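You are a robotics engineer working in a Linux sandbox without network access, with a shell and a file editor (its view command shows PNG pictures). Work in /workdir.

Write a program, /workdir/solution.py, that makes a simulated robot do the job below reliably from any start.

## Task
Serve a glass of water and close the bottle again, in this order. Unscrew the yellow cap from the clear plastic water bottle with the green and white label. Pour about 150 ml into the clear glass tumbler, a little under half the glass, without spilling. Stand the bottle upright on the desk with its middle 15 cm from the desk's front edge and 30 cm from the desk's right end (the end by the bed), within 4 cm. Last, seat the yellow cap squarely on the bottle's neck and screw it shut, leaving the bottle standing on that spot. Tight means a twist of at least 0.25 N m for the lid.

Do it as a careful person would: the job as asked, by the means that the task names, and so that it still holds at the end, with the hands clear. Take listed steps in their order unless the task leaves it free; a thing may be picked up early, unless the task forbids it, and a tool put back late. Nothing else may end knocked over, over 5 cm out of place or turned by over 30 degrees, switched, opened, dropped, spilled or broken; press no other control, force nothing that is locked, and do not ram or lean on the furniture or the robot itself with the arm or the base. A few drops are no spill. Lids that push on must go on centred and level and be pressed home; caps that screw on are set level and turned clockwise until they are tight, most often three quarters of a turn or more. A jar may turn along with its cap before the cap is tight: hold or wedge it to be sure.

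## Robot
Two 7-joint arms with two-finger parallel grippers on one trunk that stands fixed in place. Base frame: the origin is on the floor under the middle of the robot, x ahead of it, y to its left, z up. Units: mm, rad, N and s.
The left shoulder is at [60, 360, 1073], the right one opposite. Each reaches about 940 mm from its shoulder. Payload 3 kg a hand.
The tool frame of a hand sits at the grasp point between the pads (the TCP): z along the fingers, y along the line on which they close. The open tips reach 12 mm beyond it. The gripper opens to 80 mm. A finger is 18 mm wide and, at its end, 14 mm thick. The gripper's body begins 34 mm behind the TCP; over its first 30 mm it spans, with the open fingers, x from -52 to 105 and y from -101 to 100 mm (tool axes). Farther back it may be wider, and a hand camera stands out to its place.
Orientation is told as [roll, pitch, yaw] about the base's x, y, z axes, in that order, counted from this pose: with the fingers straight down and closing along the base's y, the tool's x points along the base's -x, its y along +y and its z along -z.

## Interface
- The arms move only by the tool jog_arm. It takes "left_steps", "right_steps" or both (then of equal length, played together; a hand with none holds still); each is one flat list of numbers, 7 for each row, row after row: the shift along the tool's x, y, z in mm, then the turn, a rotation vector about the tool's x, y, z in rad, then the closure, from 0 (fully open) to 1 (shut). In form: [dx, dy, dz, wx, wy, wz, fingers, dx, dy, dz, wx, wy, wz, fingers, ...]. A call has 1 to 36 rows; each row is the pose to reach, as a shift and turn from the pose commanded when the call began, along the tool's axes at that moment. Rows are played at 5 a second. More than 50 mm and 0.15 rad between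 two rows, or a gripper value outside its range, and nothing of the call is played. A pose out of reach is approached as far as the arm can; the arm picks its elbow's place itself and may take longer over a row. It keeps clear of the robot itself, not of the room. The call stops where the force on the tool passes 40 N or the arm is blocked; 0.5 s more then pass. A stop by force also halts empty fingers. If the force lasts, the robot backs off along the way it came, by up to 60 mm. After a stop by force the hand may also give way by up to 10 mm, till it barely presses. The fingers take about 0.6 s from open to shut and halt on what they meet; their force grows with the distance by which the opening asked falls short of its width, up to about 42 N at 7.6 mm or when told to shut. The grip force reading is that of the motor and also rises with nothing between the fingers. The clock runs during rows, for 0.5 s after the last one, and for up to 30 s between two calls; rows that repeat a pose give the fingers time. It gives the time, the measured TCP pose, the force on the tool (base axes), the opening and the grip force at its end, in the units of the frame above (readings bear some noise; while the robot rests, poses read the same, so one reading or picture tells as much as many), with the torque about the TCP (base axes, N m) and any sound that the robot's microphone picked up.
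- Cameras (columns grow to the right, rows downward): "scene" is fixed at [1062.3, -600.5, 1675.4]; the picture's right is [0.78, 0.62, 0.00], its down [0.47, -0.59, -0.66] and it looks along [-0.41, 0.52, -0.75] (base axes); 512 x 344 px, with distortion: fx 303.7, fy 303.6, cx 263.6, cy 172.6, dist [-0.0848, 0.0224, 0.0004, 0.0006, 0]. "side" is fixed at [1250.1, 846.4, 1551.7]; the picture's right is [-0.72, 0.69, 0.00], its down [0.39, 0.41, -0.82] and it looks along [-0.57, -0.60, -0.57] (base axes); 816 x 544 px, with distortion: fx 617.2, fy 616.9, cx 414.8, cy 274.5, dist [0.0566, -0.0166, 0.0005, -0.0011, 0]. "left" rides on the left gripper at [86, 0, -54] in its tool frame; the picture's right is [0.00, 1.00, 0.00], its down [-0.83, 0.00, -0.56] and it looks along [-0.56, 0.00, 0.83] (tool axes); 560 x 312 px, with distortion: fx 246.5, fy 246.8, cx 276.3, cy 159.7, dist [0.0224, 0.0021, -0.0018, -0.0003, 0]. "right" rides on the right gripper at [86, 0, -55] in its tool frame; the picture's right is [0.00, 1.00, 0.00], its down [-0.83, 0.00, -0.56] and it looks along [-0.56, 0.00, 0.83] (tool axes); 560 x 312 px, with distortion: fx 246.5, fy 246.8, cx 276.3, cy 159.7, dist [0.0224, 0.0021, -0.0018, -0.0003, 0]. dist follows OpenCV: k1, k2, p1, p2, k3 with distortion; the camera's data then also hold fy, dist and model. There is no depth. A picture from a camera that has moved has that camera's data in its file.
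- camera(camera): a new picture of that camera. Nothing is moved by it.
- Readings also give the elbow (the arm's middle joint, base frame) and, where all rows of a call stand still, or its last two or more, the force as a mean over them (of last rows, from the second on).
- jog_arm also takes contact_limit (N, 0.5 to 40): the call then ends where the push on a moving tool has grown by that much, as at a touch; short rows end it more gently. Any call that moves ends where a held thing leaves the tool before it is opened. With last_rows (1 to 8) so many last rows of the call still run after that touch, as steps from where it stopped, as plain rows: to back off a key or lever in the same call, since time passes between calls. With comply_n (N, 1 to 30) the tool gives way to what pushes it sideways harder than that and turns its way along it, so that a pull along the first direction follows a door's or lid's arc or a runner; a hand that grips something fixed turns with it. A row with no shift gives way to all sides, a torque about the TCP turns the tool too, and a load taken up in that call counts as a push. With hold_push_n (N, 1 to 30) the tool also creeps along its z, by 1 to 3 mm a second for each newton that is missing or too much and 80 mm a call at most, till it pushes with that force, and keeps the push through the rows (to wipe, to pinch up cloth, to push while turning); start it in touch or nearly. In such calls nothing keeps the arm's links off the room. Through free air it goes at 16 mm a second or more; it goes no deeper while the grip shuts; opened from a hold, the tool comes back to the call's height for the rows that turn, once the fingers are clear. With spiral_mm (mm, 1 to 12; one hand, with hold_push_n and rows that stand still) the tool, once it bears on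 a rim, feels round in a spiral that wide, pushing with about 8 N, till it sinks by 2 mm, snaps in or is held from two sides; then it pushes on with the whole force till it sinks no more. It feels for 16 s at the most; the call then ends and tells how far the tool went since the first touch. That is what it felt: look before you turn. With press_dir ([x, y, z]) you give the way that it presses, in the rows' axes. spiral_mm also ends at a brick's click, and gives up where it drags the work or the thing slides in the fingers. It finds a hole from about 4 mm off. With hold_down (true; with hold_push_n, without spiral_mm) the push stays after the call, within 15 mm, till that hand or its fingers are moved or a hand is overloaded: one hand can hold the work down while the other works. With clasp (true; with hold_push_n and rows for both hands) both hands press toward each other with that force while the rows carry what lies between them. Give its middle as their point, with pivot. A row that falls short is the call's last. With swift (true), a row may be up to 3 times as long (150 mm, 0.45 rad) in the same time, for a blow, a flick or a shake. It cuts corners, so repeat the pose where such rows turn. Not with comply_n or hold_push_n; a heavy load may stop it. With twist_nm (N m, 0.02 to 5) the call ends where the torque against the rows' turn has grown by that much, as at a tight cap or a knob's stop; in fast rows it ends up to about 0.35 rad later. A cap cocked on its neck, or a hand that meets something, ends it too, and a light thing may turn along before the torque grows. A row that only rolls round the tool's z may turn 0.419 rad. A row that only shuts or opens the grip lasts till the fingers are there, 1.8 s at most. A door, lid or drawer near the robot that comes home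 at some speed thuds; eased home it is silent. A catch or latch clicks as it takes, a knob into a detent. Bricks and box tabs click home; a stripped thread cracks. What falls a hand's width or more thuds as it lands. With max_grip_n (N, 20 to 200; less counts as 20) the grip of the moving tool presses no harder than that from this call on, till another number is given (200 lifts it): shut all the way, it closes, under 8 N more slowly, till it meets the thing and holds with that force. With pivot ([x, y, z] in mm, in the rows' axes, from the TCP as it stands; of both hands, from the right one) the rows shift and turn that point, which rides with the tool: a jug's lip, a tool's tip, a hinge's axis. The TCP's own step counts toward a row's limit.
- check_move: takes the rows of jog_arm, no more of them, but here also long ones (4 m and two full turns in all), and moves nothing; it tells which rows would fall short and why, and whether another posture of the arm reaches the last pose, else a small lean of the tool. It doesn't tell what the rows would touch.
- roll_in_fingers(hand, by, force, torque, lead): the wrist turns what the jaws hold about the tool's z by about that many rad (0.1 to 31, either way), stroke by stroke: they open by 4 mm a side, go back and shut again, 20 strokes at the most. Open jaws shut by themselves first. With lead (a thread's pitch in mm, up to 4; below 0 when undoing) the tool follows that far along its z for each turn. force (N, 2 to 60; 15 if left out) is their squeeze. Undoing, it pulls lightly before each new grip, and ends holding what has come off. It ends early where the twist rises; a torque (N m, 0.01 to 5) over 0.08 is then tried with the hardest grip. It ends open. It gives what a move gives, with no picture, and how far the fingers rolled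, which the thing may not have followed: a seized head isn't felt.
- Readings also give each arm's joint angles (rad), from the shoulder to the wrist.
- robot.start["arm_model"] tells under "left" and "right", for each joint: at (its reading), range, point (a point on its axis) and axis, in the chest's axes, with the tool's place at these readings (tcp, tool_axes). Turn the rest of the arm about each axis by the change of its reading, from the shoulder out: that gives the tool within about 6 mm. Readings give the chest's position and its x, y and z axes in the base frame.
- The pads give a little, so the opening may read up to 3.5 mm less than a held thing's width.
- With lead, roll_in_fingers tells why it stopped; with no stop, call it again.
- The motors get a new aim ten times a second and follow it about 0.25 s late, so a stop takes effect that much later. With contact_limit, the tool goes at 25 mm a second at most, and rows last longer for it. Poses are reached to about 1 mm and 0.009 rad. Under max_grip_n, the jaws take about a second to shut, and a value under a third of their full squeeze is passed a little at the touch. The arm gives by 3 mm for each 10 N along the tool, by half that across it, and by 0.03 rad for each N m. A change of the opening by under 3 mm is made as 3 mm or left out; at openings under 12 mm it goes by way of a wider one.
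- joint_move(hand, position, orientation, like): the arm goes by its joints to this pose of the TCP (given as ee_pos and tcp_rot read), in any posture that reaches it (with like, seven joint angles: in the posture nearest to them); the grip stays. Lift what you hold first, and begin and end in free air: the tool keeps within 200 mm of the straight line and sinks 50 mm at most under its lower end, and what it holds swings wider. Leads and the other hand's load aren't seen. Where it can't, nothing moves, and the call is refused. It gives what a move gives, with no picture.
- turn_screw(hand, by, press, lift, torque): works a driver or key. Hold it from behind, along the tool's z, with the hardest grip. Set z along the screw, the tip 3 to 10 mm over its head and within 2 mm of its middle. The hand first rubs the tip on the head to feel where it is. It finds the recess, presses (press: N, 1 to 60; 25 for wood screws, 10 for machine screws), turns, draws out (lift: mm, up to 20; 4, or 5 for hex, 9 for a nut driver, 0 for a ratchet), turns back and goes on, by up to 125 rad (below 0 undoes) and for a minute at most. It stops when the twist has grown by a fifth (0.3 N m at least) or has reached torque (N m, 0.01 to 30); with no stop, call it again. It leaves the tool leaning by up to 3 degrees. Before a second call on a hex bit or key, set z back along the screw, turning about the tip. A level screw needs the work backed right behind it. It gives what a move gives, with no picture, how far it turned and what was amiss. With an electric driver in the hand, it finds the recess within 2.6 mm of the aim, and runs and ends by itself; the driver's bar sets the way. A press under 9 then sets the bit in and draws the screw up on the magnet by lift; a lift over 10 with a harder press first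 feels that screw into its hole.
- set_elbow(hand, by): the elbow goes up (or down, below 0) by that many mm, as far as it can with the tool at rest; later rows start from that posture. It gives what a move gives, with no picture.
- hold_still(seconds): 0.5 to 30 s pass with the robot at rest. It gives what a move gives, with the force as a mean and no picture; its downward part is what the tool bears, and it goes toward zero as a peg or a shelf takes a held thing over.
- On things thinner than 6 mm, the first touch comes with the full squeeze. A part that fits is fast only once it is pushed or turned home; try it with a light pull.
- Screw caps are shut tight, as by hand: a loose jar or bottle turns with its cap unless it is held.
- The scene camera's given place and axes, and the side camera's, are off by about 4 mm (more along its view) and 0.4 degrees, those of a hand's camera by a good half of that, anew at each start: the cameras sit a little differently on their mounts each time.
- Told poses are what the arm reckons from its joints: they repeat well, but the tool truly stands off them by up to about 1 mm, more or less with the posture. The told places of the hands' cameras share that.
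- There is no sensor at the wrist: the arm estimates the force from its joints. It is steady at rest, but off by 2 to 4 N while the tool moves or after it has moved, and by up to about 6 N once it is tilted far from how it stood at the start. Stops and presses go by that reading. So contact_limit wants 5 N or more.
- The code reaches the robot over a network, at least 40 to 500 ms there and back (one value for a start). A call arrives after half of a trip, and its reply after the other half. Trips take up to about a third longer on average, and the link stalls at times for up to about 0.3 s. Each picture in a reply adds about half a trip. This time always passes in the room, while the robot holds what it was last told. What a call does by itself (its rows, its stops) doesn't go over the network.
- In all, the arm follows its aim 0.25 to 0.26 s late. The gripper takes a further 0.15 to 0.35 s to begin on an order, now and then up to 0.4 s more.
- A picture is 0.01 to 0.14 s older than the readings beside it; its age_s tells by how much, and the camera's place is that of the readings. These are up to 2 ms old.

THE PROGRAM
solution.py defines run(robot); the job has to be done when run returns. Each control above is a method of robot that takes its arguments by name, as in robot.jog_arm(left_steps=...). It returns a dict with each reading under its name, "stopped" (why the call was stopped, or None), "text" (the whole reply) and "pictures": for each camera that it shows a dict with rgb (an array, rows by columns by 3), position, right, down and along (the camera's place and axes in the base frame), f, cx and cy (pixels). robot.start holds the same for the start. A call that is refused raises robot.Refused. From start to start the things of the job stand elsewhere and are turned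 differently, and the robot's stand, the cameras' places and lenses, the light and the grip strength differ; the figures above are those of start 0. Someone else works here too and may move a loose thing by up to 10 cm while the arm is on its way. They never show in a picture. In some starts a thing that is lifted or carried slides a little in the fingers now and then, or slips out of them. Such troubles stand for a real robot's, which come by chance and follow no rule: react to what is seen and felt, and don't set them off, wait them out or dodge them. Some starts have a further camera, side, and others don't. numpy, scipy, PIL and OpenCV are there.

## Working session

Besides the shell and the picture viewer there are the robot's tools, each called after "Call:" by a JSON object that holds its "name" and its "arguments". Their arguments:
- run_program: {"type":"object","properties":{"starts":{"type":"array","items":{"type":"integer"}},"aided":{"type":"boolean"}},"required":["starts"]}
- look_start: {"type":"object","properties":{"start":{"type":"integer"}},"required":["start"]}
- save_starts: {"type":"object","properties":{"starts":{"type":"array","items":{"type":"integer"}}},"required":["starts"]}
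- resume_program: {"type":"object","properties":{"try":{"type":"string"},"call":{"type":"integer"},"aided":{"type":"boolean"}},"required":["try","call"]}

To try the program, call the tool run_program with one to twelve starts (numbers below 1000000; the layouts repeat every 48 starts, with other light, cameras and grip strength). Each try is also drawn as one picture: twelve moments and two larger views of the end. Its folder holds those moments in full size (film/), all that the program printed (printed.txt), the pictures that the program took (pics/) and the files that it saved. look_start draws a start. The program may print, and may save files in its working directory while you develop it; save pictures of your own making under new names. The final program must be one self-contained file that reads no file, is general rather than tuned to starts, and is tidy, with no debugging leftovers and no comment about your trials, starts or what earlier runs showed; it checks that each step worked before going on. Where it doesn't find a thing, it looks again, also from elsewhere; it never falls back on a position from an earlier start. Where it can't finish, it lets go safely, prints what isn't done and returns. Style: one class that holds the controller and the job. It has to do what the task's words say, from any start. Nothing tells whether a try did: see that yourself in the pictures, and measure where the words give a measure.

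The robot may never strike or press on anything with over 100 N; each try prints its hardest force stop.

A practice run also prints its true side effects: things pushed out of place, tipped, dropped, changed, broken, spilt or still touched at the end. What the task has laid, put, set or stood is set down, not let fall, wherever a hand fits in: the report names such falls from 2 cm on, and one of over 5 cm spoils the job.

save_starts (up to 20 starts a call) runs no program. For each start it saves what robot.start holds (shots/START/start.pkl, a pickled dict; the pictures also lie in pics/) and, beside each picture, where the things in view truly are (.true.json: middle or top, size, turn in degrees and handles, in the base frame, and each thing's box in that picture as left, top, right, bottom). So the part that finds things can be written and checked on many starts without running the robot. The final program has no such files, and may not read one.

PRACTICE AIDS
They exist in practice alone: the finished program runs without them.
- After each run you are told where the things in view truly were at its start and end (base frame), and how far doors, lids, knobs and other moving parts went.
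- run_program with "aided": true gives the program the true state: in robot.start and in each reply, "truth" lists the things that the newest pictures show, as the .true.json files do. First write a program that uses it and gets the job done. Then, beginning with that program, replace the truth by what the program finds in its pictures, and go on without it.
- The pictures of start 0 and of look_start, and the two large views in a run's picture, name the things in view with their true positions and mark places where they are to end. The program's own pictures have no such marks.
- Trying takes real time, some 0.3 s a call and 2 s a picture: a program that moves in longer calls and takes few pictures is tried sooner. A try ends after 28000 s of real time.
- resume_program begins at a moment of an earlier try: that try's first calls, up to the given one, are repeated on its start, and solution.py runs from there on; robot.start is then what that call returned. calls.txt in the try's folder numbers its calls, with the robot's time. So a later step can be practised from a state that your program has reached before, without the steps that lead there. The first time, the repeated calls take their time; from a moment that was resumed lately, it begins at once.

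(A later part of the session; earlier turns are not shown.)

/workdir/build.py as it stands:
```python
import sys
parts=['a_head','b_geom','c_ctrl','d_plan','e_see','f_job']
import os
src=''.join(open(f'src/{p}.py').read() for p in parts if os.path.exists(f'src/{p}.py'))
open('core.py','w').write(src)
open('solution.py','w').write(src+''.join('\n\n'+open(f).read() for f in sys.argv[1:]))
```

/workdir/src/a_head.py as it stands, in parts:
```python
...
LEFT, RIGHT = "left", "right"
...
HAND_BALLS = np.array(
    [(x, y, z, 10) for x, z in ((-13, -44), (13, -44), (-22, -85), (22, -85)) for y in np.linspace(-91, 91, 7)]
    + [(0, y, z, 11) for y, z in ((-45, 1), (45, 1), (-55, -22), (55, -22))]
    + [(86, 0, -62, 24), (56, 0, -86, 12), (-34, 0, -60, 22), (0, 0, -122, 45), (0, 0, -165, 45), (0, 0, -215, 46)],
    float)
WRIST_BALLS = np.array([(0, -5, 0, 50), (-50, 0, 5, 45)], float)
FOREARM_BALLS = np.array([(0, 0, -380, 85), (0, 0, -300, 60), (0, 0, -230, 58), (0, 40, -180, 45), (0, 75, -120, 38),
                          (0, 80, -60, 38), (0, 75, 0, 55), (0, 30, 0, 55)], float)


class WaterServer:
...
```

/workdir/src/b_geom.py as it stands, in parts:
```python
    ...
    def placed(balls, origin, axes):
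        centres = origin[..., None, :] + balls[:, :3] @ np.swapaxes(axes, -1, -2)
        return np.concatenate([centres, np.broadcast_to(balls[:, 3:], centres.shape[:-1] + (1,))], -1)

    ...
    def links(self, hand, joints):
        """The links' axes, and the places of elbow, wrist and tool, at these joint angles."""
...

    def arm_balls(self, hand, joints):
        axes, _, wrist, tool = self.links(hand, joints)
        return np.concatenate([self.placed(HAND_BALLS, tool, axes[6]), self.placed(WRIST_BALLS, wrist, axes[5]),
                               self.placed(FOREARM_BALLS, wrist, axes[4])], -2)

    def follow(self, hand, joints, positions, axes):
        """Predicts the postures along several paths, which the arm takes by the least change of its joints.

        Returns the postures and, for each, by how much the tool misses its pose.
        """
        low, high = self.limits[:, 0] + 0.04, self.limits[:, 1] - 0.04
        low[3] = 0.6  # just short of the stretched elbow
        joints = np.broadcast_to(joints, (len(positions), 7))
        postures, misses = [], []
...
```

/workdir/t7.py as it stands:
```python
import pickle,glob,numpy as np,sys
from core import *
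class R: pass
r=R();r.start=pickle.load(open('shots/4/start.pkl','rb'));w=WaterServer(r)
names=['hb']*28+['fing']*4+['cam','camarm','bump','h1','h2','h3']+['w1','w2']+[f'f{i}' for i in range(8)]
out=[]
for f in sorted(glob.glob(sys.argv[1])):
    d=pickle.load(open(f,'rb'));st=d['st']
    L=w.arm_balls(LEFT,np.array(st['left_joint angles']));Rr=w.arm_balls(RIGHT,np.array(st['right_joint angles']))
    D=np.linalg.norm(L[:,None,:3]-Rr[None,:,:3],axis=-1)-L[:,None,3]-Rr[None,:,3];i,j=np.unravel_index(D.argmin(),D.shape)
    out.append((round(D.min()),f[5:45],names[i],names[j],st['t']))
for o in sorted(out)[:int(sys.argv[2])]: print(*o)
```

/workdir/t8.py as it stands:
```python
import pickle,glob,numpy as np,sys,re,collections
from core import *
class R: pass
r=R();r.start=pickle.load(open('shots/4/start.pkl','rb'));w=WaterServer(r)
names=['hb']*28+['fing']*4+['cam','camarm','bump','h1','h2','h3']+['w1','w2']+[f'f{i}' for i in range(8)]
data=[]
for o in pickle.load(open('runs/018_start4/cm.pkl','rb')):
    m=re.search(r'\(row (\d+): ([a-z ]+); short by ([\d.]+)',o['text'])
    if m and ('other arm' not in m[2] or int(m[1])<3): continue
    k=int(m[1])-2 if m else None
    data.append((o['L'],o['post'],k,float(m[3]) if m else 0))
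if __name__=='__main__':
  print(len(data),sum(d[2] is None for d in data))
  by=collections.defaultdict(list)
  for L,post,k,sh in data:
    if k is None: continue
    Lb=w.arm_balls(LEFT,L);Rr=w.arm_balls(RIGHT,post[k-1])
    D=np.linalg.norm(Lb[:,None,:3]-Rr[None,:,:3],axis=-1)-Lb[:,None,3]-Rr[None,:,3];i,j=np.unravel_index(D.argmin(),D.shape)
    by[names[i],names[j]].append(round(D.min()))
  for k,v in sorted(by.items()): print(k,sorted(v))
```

View /tmp/a.png

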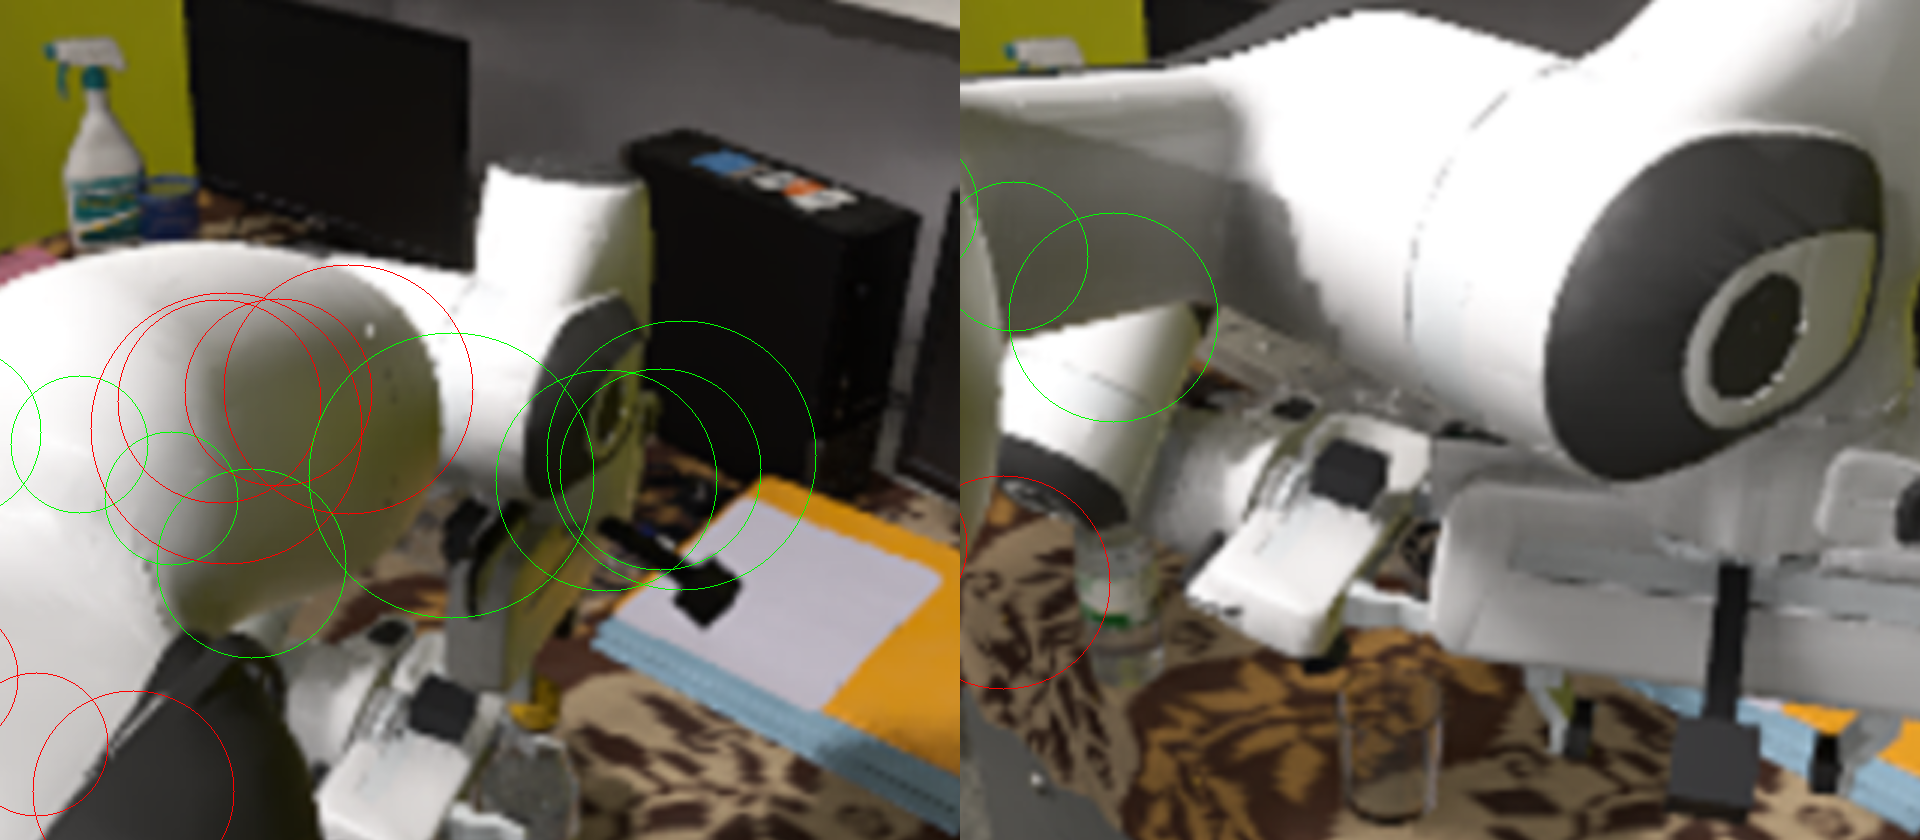

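```bash
cd /workdir && python3 - <<'EOF'
p='src/b_geom.py';s=open(p).read()
old=s[s.index("    def arm_balls"):s.index("    def follow")]
new='''    def arm_balls(self, hand, joints):
        axes, elbow, wrist, tool = self.links(hand, joints)
        mirror = [1, self.handedness[hand], 1, 1]
        return np.concatenate([self.placed(HAND_BALLS, tool, axes[6]), self.placed(WRIST_BALLS * mirror, wrist, axes[5]),
                               self.placed(FOREARM_BALLS * mirror, wrist, axes[4]),
                               self.placed(UPPER_ARM_BALLS, elbow, axes[2])], -2)

'''
s=s.replace(old,new);open(p,'w').write(s)
p='src/a_head.py';s=open(p).read()
s=s.replace("""WRIST_BALLS = np.array([(0, -5, 0, 50), (-50, 0, 5, 45)], float)
FOREARM_BALLS = np.array([(0, 0, -380, 85), (0, 0, -300, 60),""","""WRIST_BALLS = np.array([(0, -5, 0, 56), (-50, 0, 5, 50), (-88, 0, -20, 52)], float)
FOREARM_BALLS = np.array([(0, 0, -380, 70), (0, 0, -300, 60),""")
s=s.replace("""(0, 30, 0, 55)], float)
""","""(0, 30, 0, 55)], float)
UPPER_ARM_BALLS = np.array([(0, -50, 0, 75), (0, 50, 0, 75), (-60, 0, -70, 70), (-82, 0, -160, 70)], float)
""")
open(p,'w').write(s)
EOF
python3 build.py dev1.py; sed -i "s/\['w1','w2'\]+\[f'f{i}' for i in range(8)\]/['w1','w2','w3']+[f'f{i}' for i in range(8)]+[f'u{i}' for i in range(4)]/" t7.py t8.py; cat > t9.py <<'EOF'
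from t8 import *
g=[]
for L,post,k,sh in data:
    if k is None: continue
    Lb=w.arm_balls(LEFT,L);Rr=w.arm_balls(RIGHT,post[k-1])
    D=np.linalg.norm(Lb[:,None,:3]-Rr[None,:,:3],axis=-1)-Lb[:,None,3]-Rr[None,:,3];i,j=np.unravel_index(D.argmin(),D.shape);g.append(D.min())
    if D.min()>15:
        ax,el,wr,t=w.links(LEFT,L);axr,_,_,tr=w.links(RIGHT,post[k-1]);mid=(Lb[i,:3]*(Rr[j,3])+Rr[j,:3]*(Lb[i,3]+D.min()))/(Lb[i,3]+Rr[j,3]+D.min())
        print(round(D.min()),names[i],names[j],'row',k,'Ltool',((mid-t)@ax[6]).round(),'Lwrist',((mid-wr)@ax[5]).round(),'Rtool',((mid-tr)@axr[6]).round())
print(np.percentile(g,[1,10,25,50,75,90,99]).round())
EOF
python3 t9.py
```

```text
15 u0 hb row 18 Ltool [-168. -322. -417.] Lwrist [ 257.  116. -210.] Rtool [-22.  96. -42.]
18 w2 hb row 30 Ltool [  19.  -72. -221.] Lwrist [-52.  65. -14.] Rtool [-27. -99. -89.]
24 f2 h2 row 25 Ltool [-171. -222. -326.] Lwrist [ 189.   41. -119.] Rtool [ -11.  -44. -167.]
17 w1 hb row 27 Ltool [ -13.  -90. -192.] Lwrist [-30.  70.  15.] Rtool [ 21. -96. -93.]
20 f2 hb row 31 Ltool [-155. -147. -322.] Lwrist [ 121.   44. -115.] Rtool [ 22.  95. -94.]
17 f2 hb row 25 Ltool [-171. -166. -320.] Lwrist [ 144.   53. -113.] Rtool [ 20.  98. -91.]
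18 f2 hb row 26 Ltool [-146. -142. -337.] Lwrist [ 110.   45. -130.] Rtool [-28. -93. -93.]
17 w2 fing row 25 Ltool [ -63.  -48. -200.] Lwrist [-47.  67.   7.] Rtool [ -4. -50.  10.]
20 w3 hb row 17 Ltool [  55.  -21. -269.] Lwrist [-147.    0.  -62.] Rtool [-21. -96. -93.]
22 w3 bump row 20 Ltool [ -30.  -36. -285.] Lwrist [-72.  44. -78.] Rtool [-48.  -2. -43.]
18 w3 h1 row 22 Ltool [  42.  -56. -233.] Lwrist [-147.   37.  -26.] Rtool [ -34.  -29. -130.]
16 w3 fing row 23 Ltool [ -13.  -41. -280.] Lwrist [-90.  43. -73.] Rtool [-9. 45.  7.]
[-46. -22.  -5.   1.   6.  11.  19.]
```

```bash
cd /workdir && wc -l src/*.py && cat src/a_head.py src/b_geom.py
```

```text
   99 src/a_head.py
  177 src/b_geom.py
   98 src/c_ctrl.py
  299 src/d_plan.py
  213 src/e_see.py
  566 src/f_job.py
 1452 total
"""Serve a glass of water and close the bottle again.

The left hand holds the bottle from the side (its camera below the fingers) and pours.
The right hand turns the cap from above and keeps it meanwhile; its camera watches the desk.
All lengths are in mm and in the base frame unless a comment says otherwise.
"""
import itertools

import cv2
import numpy as np
from scipy.spatial.transform import Rotation, Slerp

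LEFT, RIGHT = "left", "right"
UP = np.array([0.0, 0.0, 1.0])
FINGERS_DOWN = np.diag([-1.0, 1.0, -1.0])
CAMERA_PLACE = np.array([86.0, 0.0, -55.0])  # in the tool's axes

# The job.
POUR_ML = 150.0
SPOT_FROM_CORNER = np.array([150.0, 300.0])
SPOT_LEEWAY = 28.0
TIGHT_NM = 0.45
STEPS = ("unscrewing the cap", "pouring the water", "standing the bottle on its spot", "screwing the cap shut")

# The room and the things. Heights of things count from the desk top.
DESK_Z = 780.0
EDGE_SHADE = 5.0  # the cloth's colours fade so far inside the desk's edges
FREE_DEPTH = 270.0  # behind this strip along the front edge lies clutter
CLUTTER_HEIGHT = 65.0
TALL_DEPTH = 430.0  # from here on stand the computer and the monitors
GLASS_HEIGHT, GLASS_RIM, GLASS_FOOT = 92.0, 38.7, 30.6
WELL_FLOOR, WELL_RADII = 11.5, (31.0, 38.2)  # the glass's inside
LEVELS = np.arange(4, 80, 0.5)
BOTTLE_HEIGHT, BOTTLE_RADIUS, MOUTH_RADIUS = 213.0, 32.0, 12.0
LABEL_BOTTOM, LABEL_RADIUS = 65.0, 31.5
RING_BOTTOM, RING_TOP = 199.3, 202.7  # the yellow ring that stays on the neck
CAP_TOP, CAP_HEIGHT, CAP_RADIUS = 216.5, 13.0, 15.8
THREAD_PITCH = 3.0
SHUT_GAP, SEATED_GAP = 2.2, 5.6  # between ring and cap

# The flow: each rad of tilt past its onset lets so many ml out, which take so many seconds to follow.
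ML_PER_RAD, FLOW_LAG = 1090.0, 3.3
FIRST_TILT, LAST_TILT = np.radians(60), np.radians(97)

# Places and yaws from which the hands look down, high over everything on the desk.
CORNER_VIEWS = ((770, -250, 1130, -1.4), (700, -330, 1160, -0.9), (620, -380, 1160, -1.6), (560, -420, 1180, -0.2))
DESK_VIEWS = {
    LEFT: ((650, 270, 1190, 0), (660, 440, 1190, 0), (690, 330, 1170, 0.9), (670, 130, 1170, -0.8), (560, 200, 1180, 0)),
    RIGHT: ((650, -120, 1160, 0), (680, -60, 1150, 0.9), (680, -300, 1130, 0.4))}
LOOK_HEIGHT = 42.0  # of the right tool over a cap or a neck that it aims at

# How the things are held. The open bottle buckles in a hard grip.
HOLD_HEIGHT, HOLD_SHORT, HOLD_PITCH = 132.0, 4.0, 0.14
BOTTLE_GRIP_N, CAP_GRIP_N = 20, 30
CAP_HOLD_HEIGHT = 213.5
LOW_LIFT, HIGH_LIFT, CARRY_STEP = 20.0, 115.0, 30.0
FLIP_LEANS = (0.42, -0.96)

# Balls (x, y, z, radius) that fill the bottle, the hand and the arm's links, each in its own axes.
BOTTLE_BALLS = np.array(
    [(0, 0, z, 32) for z in (32, 60, 88, 112, 132)] + [(0, 0, 160, 25), (0, 0, 180, 18), (0, 0, 199, 17)]
    + [(22 * np.cos(a), 22 * np.sin(a), 9, 9) for a in np.arange(8) * np.pi / 4], float)
HAND_BALLS = np.array(
    [(x, y, z, 10) for x, z in ((-13, -44), (13, -44), (-22, -85), (22, -85)) for y in np.linspace(-91, 91, 7)]
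    + [(0, y, z, 11) for y, z in ((-45, 1), (45, 1), (-55, -22), (55, -22))]
    + [(86, 0, -62, 24), (56, 0, -86, 12), (-34, 0, -60, 22), (0, 0, -122, 45), (0, 0, -165, 45), (0, 0, -215, 46)],
    float)
WRIST_BALLS = np.array([(0, -5, 0, 56), (-50, 0, 5, 50), (-88, 0, -20, 52)], float)
FOREARM_BALLS = np.array([(0, 0, -380, 70), (0, 0, -300, 60), (0, 0, -230, 58), (0, 40, -180, 45), (0, 75, -120, 38),
                          (0, 80, -60, 38), (0, 75, 0, 55), (0, 30, 0, 55)], float)
UPPER_ARM_BALLS = np.array([(0, -50, 0, 75), (0, 50, 0, 75), (-60, 0, -70, 70), (-82, 0, -160, 70)], float)


class WaterServer:
    """Holds the controller and the job."""

    def __init__(self, robot):
        self.robot = robot
        self.state = {}
        self.commanded = {}
        self.take_reply(robot.start, resync=(LEFT, RIGHT))
        self.closure = {LEFT: 0.0, RIGHT: 0.0}
        models, chest = robot.start["arm_model"], np.array(robot.start["chest position"])
        self.shoulder = {hand: chest + model["point"][0] for hand, model in models.items()}
        self.handedness = {hand: np.sign(model["axis"][0][2]) for hand, model in models.items()}
        self.limits = np.array(models[LEFT]["range"])
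        self.start_joints = self.joints(LEFT)
        self.mount_error = {LEFT: np.zeros(3), RIGHT: np.zeros(3)}  # of the hands' cameras, in the tools' axes
        self.corner = None  # the desk's front right corner
        self.glass = None
        self.bottle = None
        self.cap = None  # where it lies on the desk
        self.heading = None  # the way the left fingers point while they hold the upright bottle
        self.holding = False
        self.first_hold = None  # where the label showed the bottle's foot just after it was gripped
        self.slide = 0.0  # how far the bottle has sunk in the fingers since
        self.pour_plan, self.tilt = None, 0.0
        self.level, self.poured = 0.0, 0.0
        self.steps_done = 0
    # ---------------------------------------------------------------- geometry

    @staticmethod
    def turn(axis, angle):
        """Rotation matrices about the x (0), y (1) or z (2) axis."""
        angle = np.asarray(angle, float)
        matrix = np.zeros(angle.shape + (3, 3))
        i, j = (axis + 1) % 3, (axis + 2) % 3
        matrix[..., axis, axis] = 1
        matrix[..., i, i] = matrix[..., j, j] = np.cos(angle)
        matrix[..., j, i] = np.sin(angle)
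        matrix[..., i, j] = -np.sin(angle)
        return matrix

    @staticmethod
    def way(angle):
        return np.stack([np.cos(angle), np.sin(angle)], -1)

    @staticmethod
    def bearing(vector):
        return np.arctan2(vector[..., 1], vector[..., 0])

    @staticmethod
    def wrap(angle):
        return (angle + np.pi) % (2 * np.pi) - np.pi

    @staticmethod
    def at_height(place, height):
        """Points that lie so high over these places on the desk."""
        x, y, z = np.broadcast_arrays(place[..., 0], place[..., 1], DESK_Z + np.asarray(height, float))
        return np.stack([x, y, z], -1)

    @staticmethod
    def placed(balls, origin, axes):
        centres = origin[..., None, :] + balls[:, :3] @ np.swapaxes(axes, -1, -2)
        return np.concatenate([centres, np.broadcast_to(balls[:, 3:], centres.shape[:-1] + (1,))], -1)

    @staticmethod
    def line(start, end, steps):
        """Poses on the straight way between two poses, without the first."""
        share = np.arange(1, steps + 1)[:, None] / steps
        swing = Rotation.from_matrix(end[1] @ start[1].T).as_rotvec()
        return start[0] + share * (end[0] - start[0]), Rotation.from_rotvec(share * swing).as_matrix() @ start[1]

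    @staticmethod
    def polyline(corners, count):
        """Evenly spaced points on the way through these corners, and its length."""
        corners = np.array(corners)
        run = np.append(0, np.cumsum(np.linalg.norm(np.diff(corners, axis=0), axis=1) + 1e-6))
        return np.stack([np.interp(np.linspace(0, run[-1], count), run, c) for c in corners.T], -1), run[-1]

    def chain(self, poses, steps):
        parts = [self.line(a, b, steps) for a, b in zip(poses, poses[1:])]
        return np.concatenate([part[0] for part in parts]), np.concatenate([part[1] for part in parts])

    def from_above(self, yaw, lean=0.0):
        """Tool axes with the fingers down, leaning towards the way the hand's camera looks."""
        return self.turn(2, yaw) @ self.turn(1, -np.asarray(lean)) @ FINGERS_DOWN

    def hold_pose(self, foot, axes):
        """The left tool's pose for a held bottle with this foot and these axes (x: heading, z: to the mouth)."""
        grip = np.array([-HOLD_SHORT, 0.0, HOLD_HEIGHT + self.slide])
        return foot + axes @ grip, axes @ self.turn(1, np.pi / 2 + HOLD_PITCH)

    def held_bottle(self, position, axes):
        """The foot and the axes of the bottle that the left tool holds in this pose."""
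        axes = axes @ self.turn(1, -np.pi / 2 - HOLD_PITCH)
        return position - axes @ np.array([-HOLD_SHORT, 0.0, HOLD_HEIGHT + self.slide]), axes

    def upright_pose(self, place, heading, lift=0.0):
        return self.hold_pose(self.at_height(place, lift), self.turn(2, heading))

    # ---------------------------------------------------------------- the arms' model

    def links(self, hand, joints):
        """The links' axes, and the places of elbow, wrist and tool, at these joint angles."""
        axes, frame = [], np.eye(3)
        for i in range(7):
            step = self.turn(1, joints[..., i]) if i % 2 else self.turn(2, self.handedness[hand] * joints[..., i])
            frame = frame @ step
            axes.append(frame)
        elbow = self.shoulder[hand] + axes[2] @ [82.5, 0, 316]
        wrist = elbow + axes[3] @ [-82.5, 0, 384]
        return axes, elbow, wrist, wrist + axes[5] @ [-88, 0, 207]

    def arm_balls(self, hand, joints):
        axes, elbow, wrist, tool = self.links(hand, joints)
        mirror = [1, self.handedness[hand], 1, 1]
        return np.concatenate([self.placed(HAND_BALLS, tool, axes[6]), self.placed(WRIST_BALLS * mirror, wrist, axes[5]),
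                               self.placed(FOREARM_BALLS * mirror, wrist, axes[4]),
                               self.placed(UPPER_ARM_BALLS, elbow, axes[2])], -2)

    def follow(self, hand, joints, positions, axes):
        """Predicts the postures along several paths, which the arm takes by the least change of its joints.

        Returns the postures and, for each, by how much the tool misses its pose.
        """
        low, high = self.limits[:, 0] + 0.04, self.limits[:, 1] - 0.04
        low[3] = 0.6  # just short of the stretched elbow
        joints = np.broadcast_to(joints, (len(positions), 7))
        postures, misses = [], []
        for k in range(positions.shape[1]):
            for _ in range(4):
                frames, elbow, wrist, tool = self.links(hand, joints)
                shift = positions[:, k] - tool
                swing = Rotation.from_matrix(axes[:, k] @ np.swapaxes(frames[6], 1, 2)).as_rotvec()
                miss = np.linalg.norm(shift, axis=1) + 200 * np.linalg.norm(swing, axis=1)
                if miss.max() < 0.3:
                    break
                hinges = np.stack([frame[..., 1] if i % 2 else self.handedness[hand] * frame[..., 2]
                                   for i, frame in enumerate(frames)], 1)
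                pivots = np.stack(np.broadcast_arrays(*[self.shoulder[hand]] * 3, elbow, wrist, wrist, tool), 1)
                rows = np.concatenate([np.cross(hinges, tool[:, None] - pivots) / 1000, hinges], 2)
                error = np.concatenate([shift / 1000, swing], 1)[..., None]
                for _ in range(2):
                    change = (rows @ np.linalg.solve(np.swapaxes(rows, 1, 2) @ rows + 2e-5 * np.eye(6), error))[..., 0]
                    stuck = ((joints <= low) & (change < 0)) | ((joints >= high) & (change > 0))
                    rows = rows * ~stuck[..., None]
                change /= np.maximum(1, np.abs(change).max(1, keepdims=True) / 0.35)
                joints = np.clip(joints + change, low, high)
            postures.append(joints)
            misses.append(miss)
        return np.stack(postures, 1), np.stack(misses, 1)

    def side_posture(self, side, position, axes):
        """A left-arm posture for a level hand, its wrist above the hand and bent to one side (+1 or -1)."""
        seed = np.array([0.0, 0.7, 0.0, 1.9, 2.2 * side, 1.0, -2.9])
        seed[0] = -self.bearing(position - self.shoulder[LEFT])
        frames, _, _, tool = self.links(LEFT, seed)
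        path = self.line((tool, frames[6]), (position, axes), 8)
        return self.follow(LEFT, seed, path[0][None], path[1][None])[0][0, -1]

    # ---------------------------------------------------------------- clearances

    def floor_under(self, balls):
        """The height of the desk, or of what may stand on it, under these balls."""
        depth = balls[..., 0] + 0.7 * balls[..., 3] - self.corner[0]
        floor = np.where(depth > -40, DESK_Z, 0.0)
        return floor + CLUTTER_HEIGHT * np.clip((depth - FREE_DEPTH) / 60, 0, 1) + 500 * (depth > TALL_DEPTH)

    def gap_to_desk(self, balls):
        return (balls[..., 2] - balls[..., 3] - self.floor_under(balls)).min(-1)

    @staticmethod
    def gap_to_column(balls, place, radius, height):
        beside = np.linalg.norm(balls[..., :2] - place, axis=-1) - radius
        above = balls[..., 2] - DESK_Z - height
        distance = np.hypot(np.maximum(beside, 0), np.maximum(above, 0)) + np.minimum(np.maximum(beside, above), 0)
        return (distance - balls[..., 3]).min(-1)

    def gap_to_glass(self, balls):
        return self.gap_to_column(balls, self.glass, GLASS_RIM + 1, GLASS_HEIGHT)

    @staticmethod
    def gap_between(balls, others):
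        centres, other_centres = balls[..., :3], others[:, :3]
        squares = (centres ** 2).sum(-1)[..., None] - 2 * centres @ other_centres.T + (other_centres ** 2).sum(-1)
        return (np.sqrt(np.maximum(squares, 0)) - balls[..., 3:] - others[:, 3]).min((-1, -2))

    def gap_to_rays(self, targets, cameras, balls):
        """How far these balls keep from the lines of sight."""
        rays = targets[..., None, :] + np.linspace(0.12, 1, 16)[:, None] * (cameras - targets)[:, None]
        return self.gap_between(np.concatenate([rays, np.zeros(rays.shape[:2] + (1,))], -1), balls)

    def rate(self, hand, joints, positions, axes, loaded=False, avoid=None):
        """How much room several paths leave the arm (below 0: none), and the postures along them."""
        postures, misses = self.follow(hand, joints, positions, axes)
        balls = self.arm_balls(hand, postures)
        room = np.minimum(self.gap_to_desk(balls), self.gap_to_glass(balls))
        if loaded:
            room = np.minimum(room, self.gap_to_glass(self.placed(BOTTLE_BALLS, *self.held_bottle(positions, axes))))
        if avoid is not None:
            room = np.minimum(room, [self.gap_between(path, avoid) - 10 for path in balls])
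        to_limit = np.minimum(postures - self.limits[:, 0], self.limits[:, 1] - postures).min(-1)
        ease = np.minimum(6 + 60 * to_limit, 6 + 60 * (postures[..., 3] - 0.6))
        return np.minimum(np.minimum(room, ease), 40 - 25 * misses).min(1), postures
```

```bash
cd /workdir && cat src/c_ctrl.py
```

```text
    # ---------------------------------------------------------------- the controller

    def take_reply(self, reply, resync=()):
        self.state.update({name: value for name, value in reply.items() if name != "pictures"})
        for hand in resync:
            self.commanded[hand] = self.pose(hand)
        return reply

    def pose(self, hand):
        axes = Rotation.from_euler("xyz", self.state[hand + "_tcp_rot"]).as_matrix() @ FINGERS_DOWN
        return np.array(self.state[hand + "_ee_pos"], float), axes

    def joints(self, hand):
        return np.array(self.state[hand + "_joint angles"], float)

    def opening(self, hand):
        return self.state[hand + "_grip_width"]

    def play(self, hand, positions, axes, **options):
        """Jogs the tool through these poses. Returns why it was stopped, or None."""
        for first in range(0, len(positions), 36):
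            origin, frame = self.commanded[hand]
            part, part_axes = positions[first:first + 36], axes[first:first + 36]
            rows = np.column_stack([(part - origin) @ frame, Rotation.from_matrix(frame.T @ part_axes).as_rotvec(),
                                    np.full(len(part), self.closure[hand])])
            reply = self.take_reply(self.robot.jog_arm(**{hand + "_steps": rows.ravel().tolist()}, **options))
            self.commanded[hand] = part[-1], part_axes[-1]
            if reply["stopped"] or np.linalg.norm(self.pose(hand)[0] - part[-1]) > 5:
                self.commanded[hand] = self.pose(hand)
            if reply["stopped"]:
                return reply["stopped"]
        return None

    def move(self, hand, *poses, speed=180.0, turn_speed=0.6, **options):
        """Moves on straight lines through these poses (mm/s, rad/s). Returns why it was stopped, or None."""
        poses = [self.commanded[hand], *poses]
        parts = []
        for start, end in zip(poses, poses[1:]):
            seconds = max(np.linalg.norm(end[0] - start[0]) / speed,
                          Rotation.from_matrix(end[1] @ start[1].T).magnitude() / turn_speed)
            parts.append(self.line(start, end, max(1, int(np.ceil(5 * seconds - 0.01)))))
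        return self.play(hand, *(np.concatenate(column) for column in zip(*parts)), **options)

    def shift(self, hand, offset, **options):
        position, axes = self.commanded[hand]
        return self.move(hand, (position + offset, axes), **options)

    def travel(self, hand, *poses, **options):
        """A move through free air, which has to arrive."""
        stopped = self.move(hand, *poses, **options)
        if stopped or np.linalg.norm(self.pose(hand)[0] - poses[-1][0]) > 8:
            raise RuntimeError(f"the {hand} hand did not arrive ({stopped or 'out of reach'})")

    def glide(self, hand, positions, axes, speed, turn_speed):
        """Moves along a path (mm/s, rad/s), starting and stopping gently. Returns why it was stopped, or None."""
        turns = Rotation.from_matrix(axes)
        spans = np.maximum(np.linalg.norm(np.diff(positions, axis=0), axis=1) / speed,
                           (turns[1:] * turns[:-1].inv()).magnitude() / turn_speed)
        times = np.append(0, np.cumsum(spans + 1e-4))
        steps = int(np.ceil(5 * times[-1])) + 2
        paces = np.minimum(np.minimum(np.arange(1, steps + 1), np.arange(steps, 0, -1)), 3)
        at = np.minimum(np.cumsum(paces) / paces.sum(), 1) * times[-1]
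        return self.play(hand, np.stack([np.interp(at, times, column) for column in positions.T], -1),
                         Slerp(times, turns)(at).as_matrix())

    def grip(self, hand, closure, force=None):
        self.closure[hand] = closure
        options = {} if force is None else {"max_grip_n": force}
        self.take_reply(self.robot.jog_arm(**{hand + "_steps": [0.0] * 6 + [closure]}, **options))
        return self.opening(hand)

    def swing(self, hand, pose, posture):
        """Goes to a pose in free air by the joints, into a posture like this one."""
        orientation = Rotation.from_matrix(pose[1] @ FINGERS_DOWN).as_euler("xyz")
        reply = self.robot.joint_move(hand=hand, position=pose[0].tolist(), orientation=orientation.tolist(),
                                      like=posture.tolist())
        self.take_reply(reply, resync=(hand,))
        if reply["stopped"]:
            raise RuntimeError(f"the {hand} arm was stopped on its way ({reply['stopped']})")

    def roll(self, angle, torque, lead):
        """Turns the cap, stroke by stroke. Returns why the fingers stopped."""
        reply = self.robot.roll_in_fingers(hand=RIGHT, by=angle, force=20, torque=torque, lead=lead)
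        self.take_reply(reply, resync=(RIGHT,))
        self.closure[RIGHT] = 1.0 if self.holds_cap() else 1 - self.opening(RIGHT) / 80
        return reply["stopped"] or ""

    def holds_cap(self):
        return 24 < self.opening(RIGHT) < 2 * CAP_RADIUS + 2

    def holds_bottle(self):
        return 44 < self.opening(LEFT) < 2 * BOTTLE_RADIUS + 2

    def picture(self, hand):
        picture = dict(self.take_reply(self.robot.camera(camera=hand))["pictures"][hand])
        picture["position"] = picture["position"] - self.pose(hand)[1] @ self.mount_error[hand]
        return picture
```

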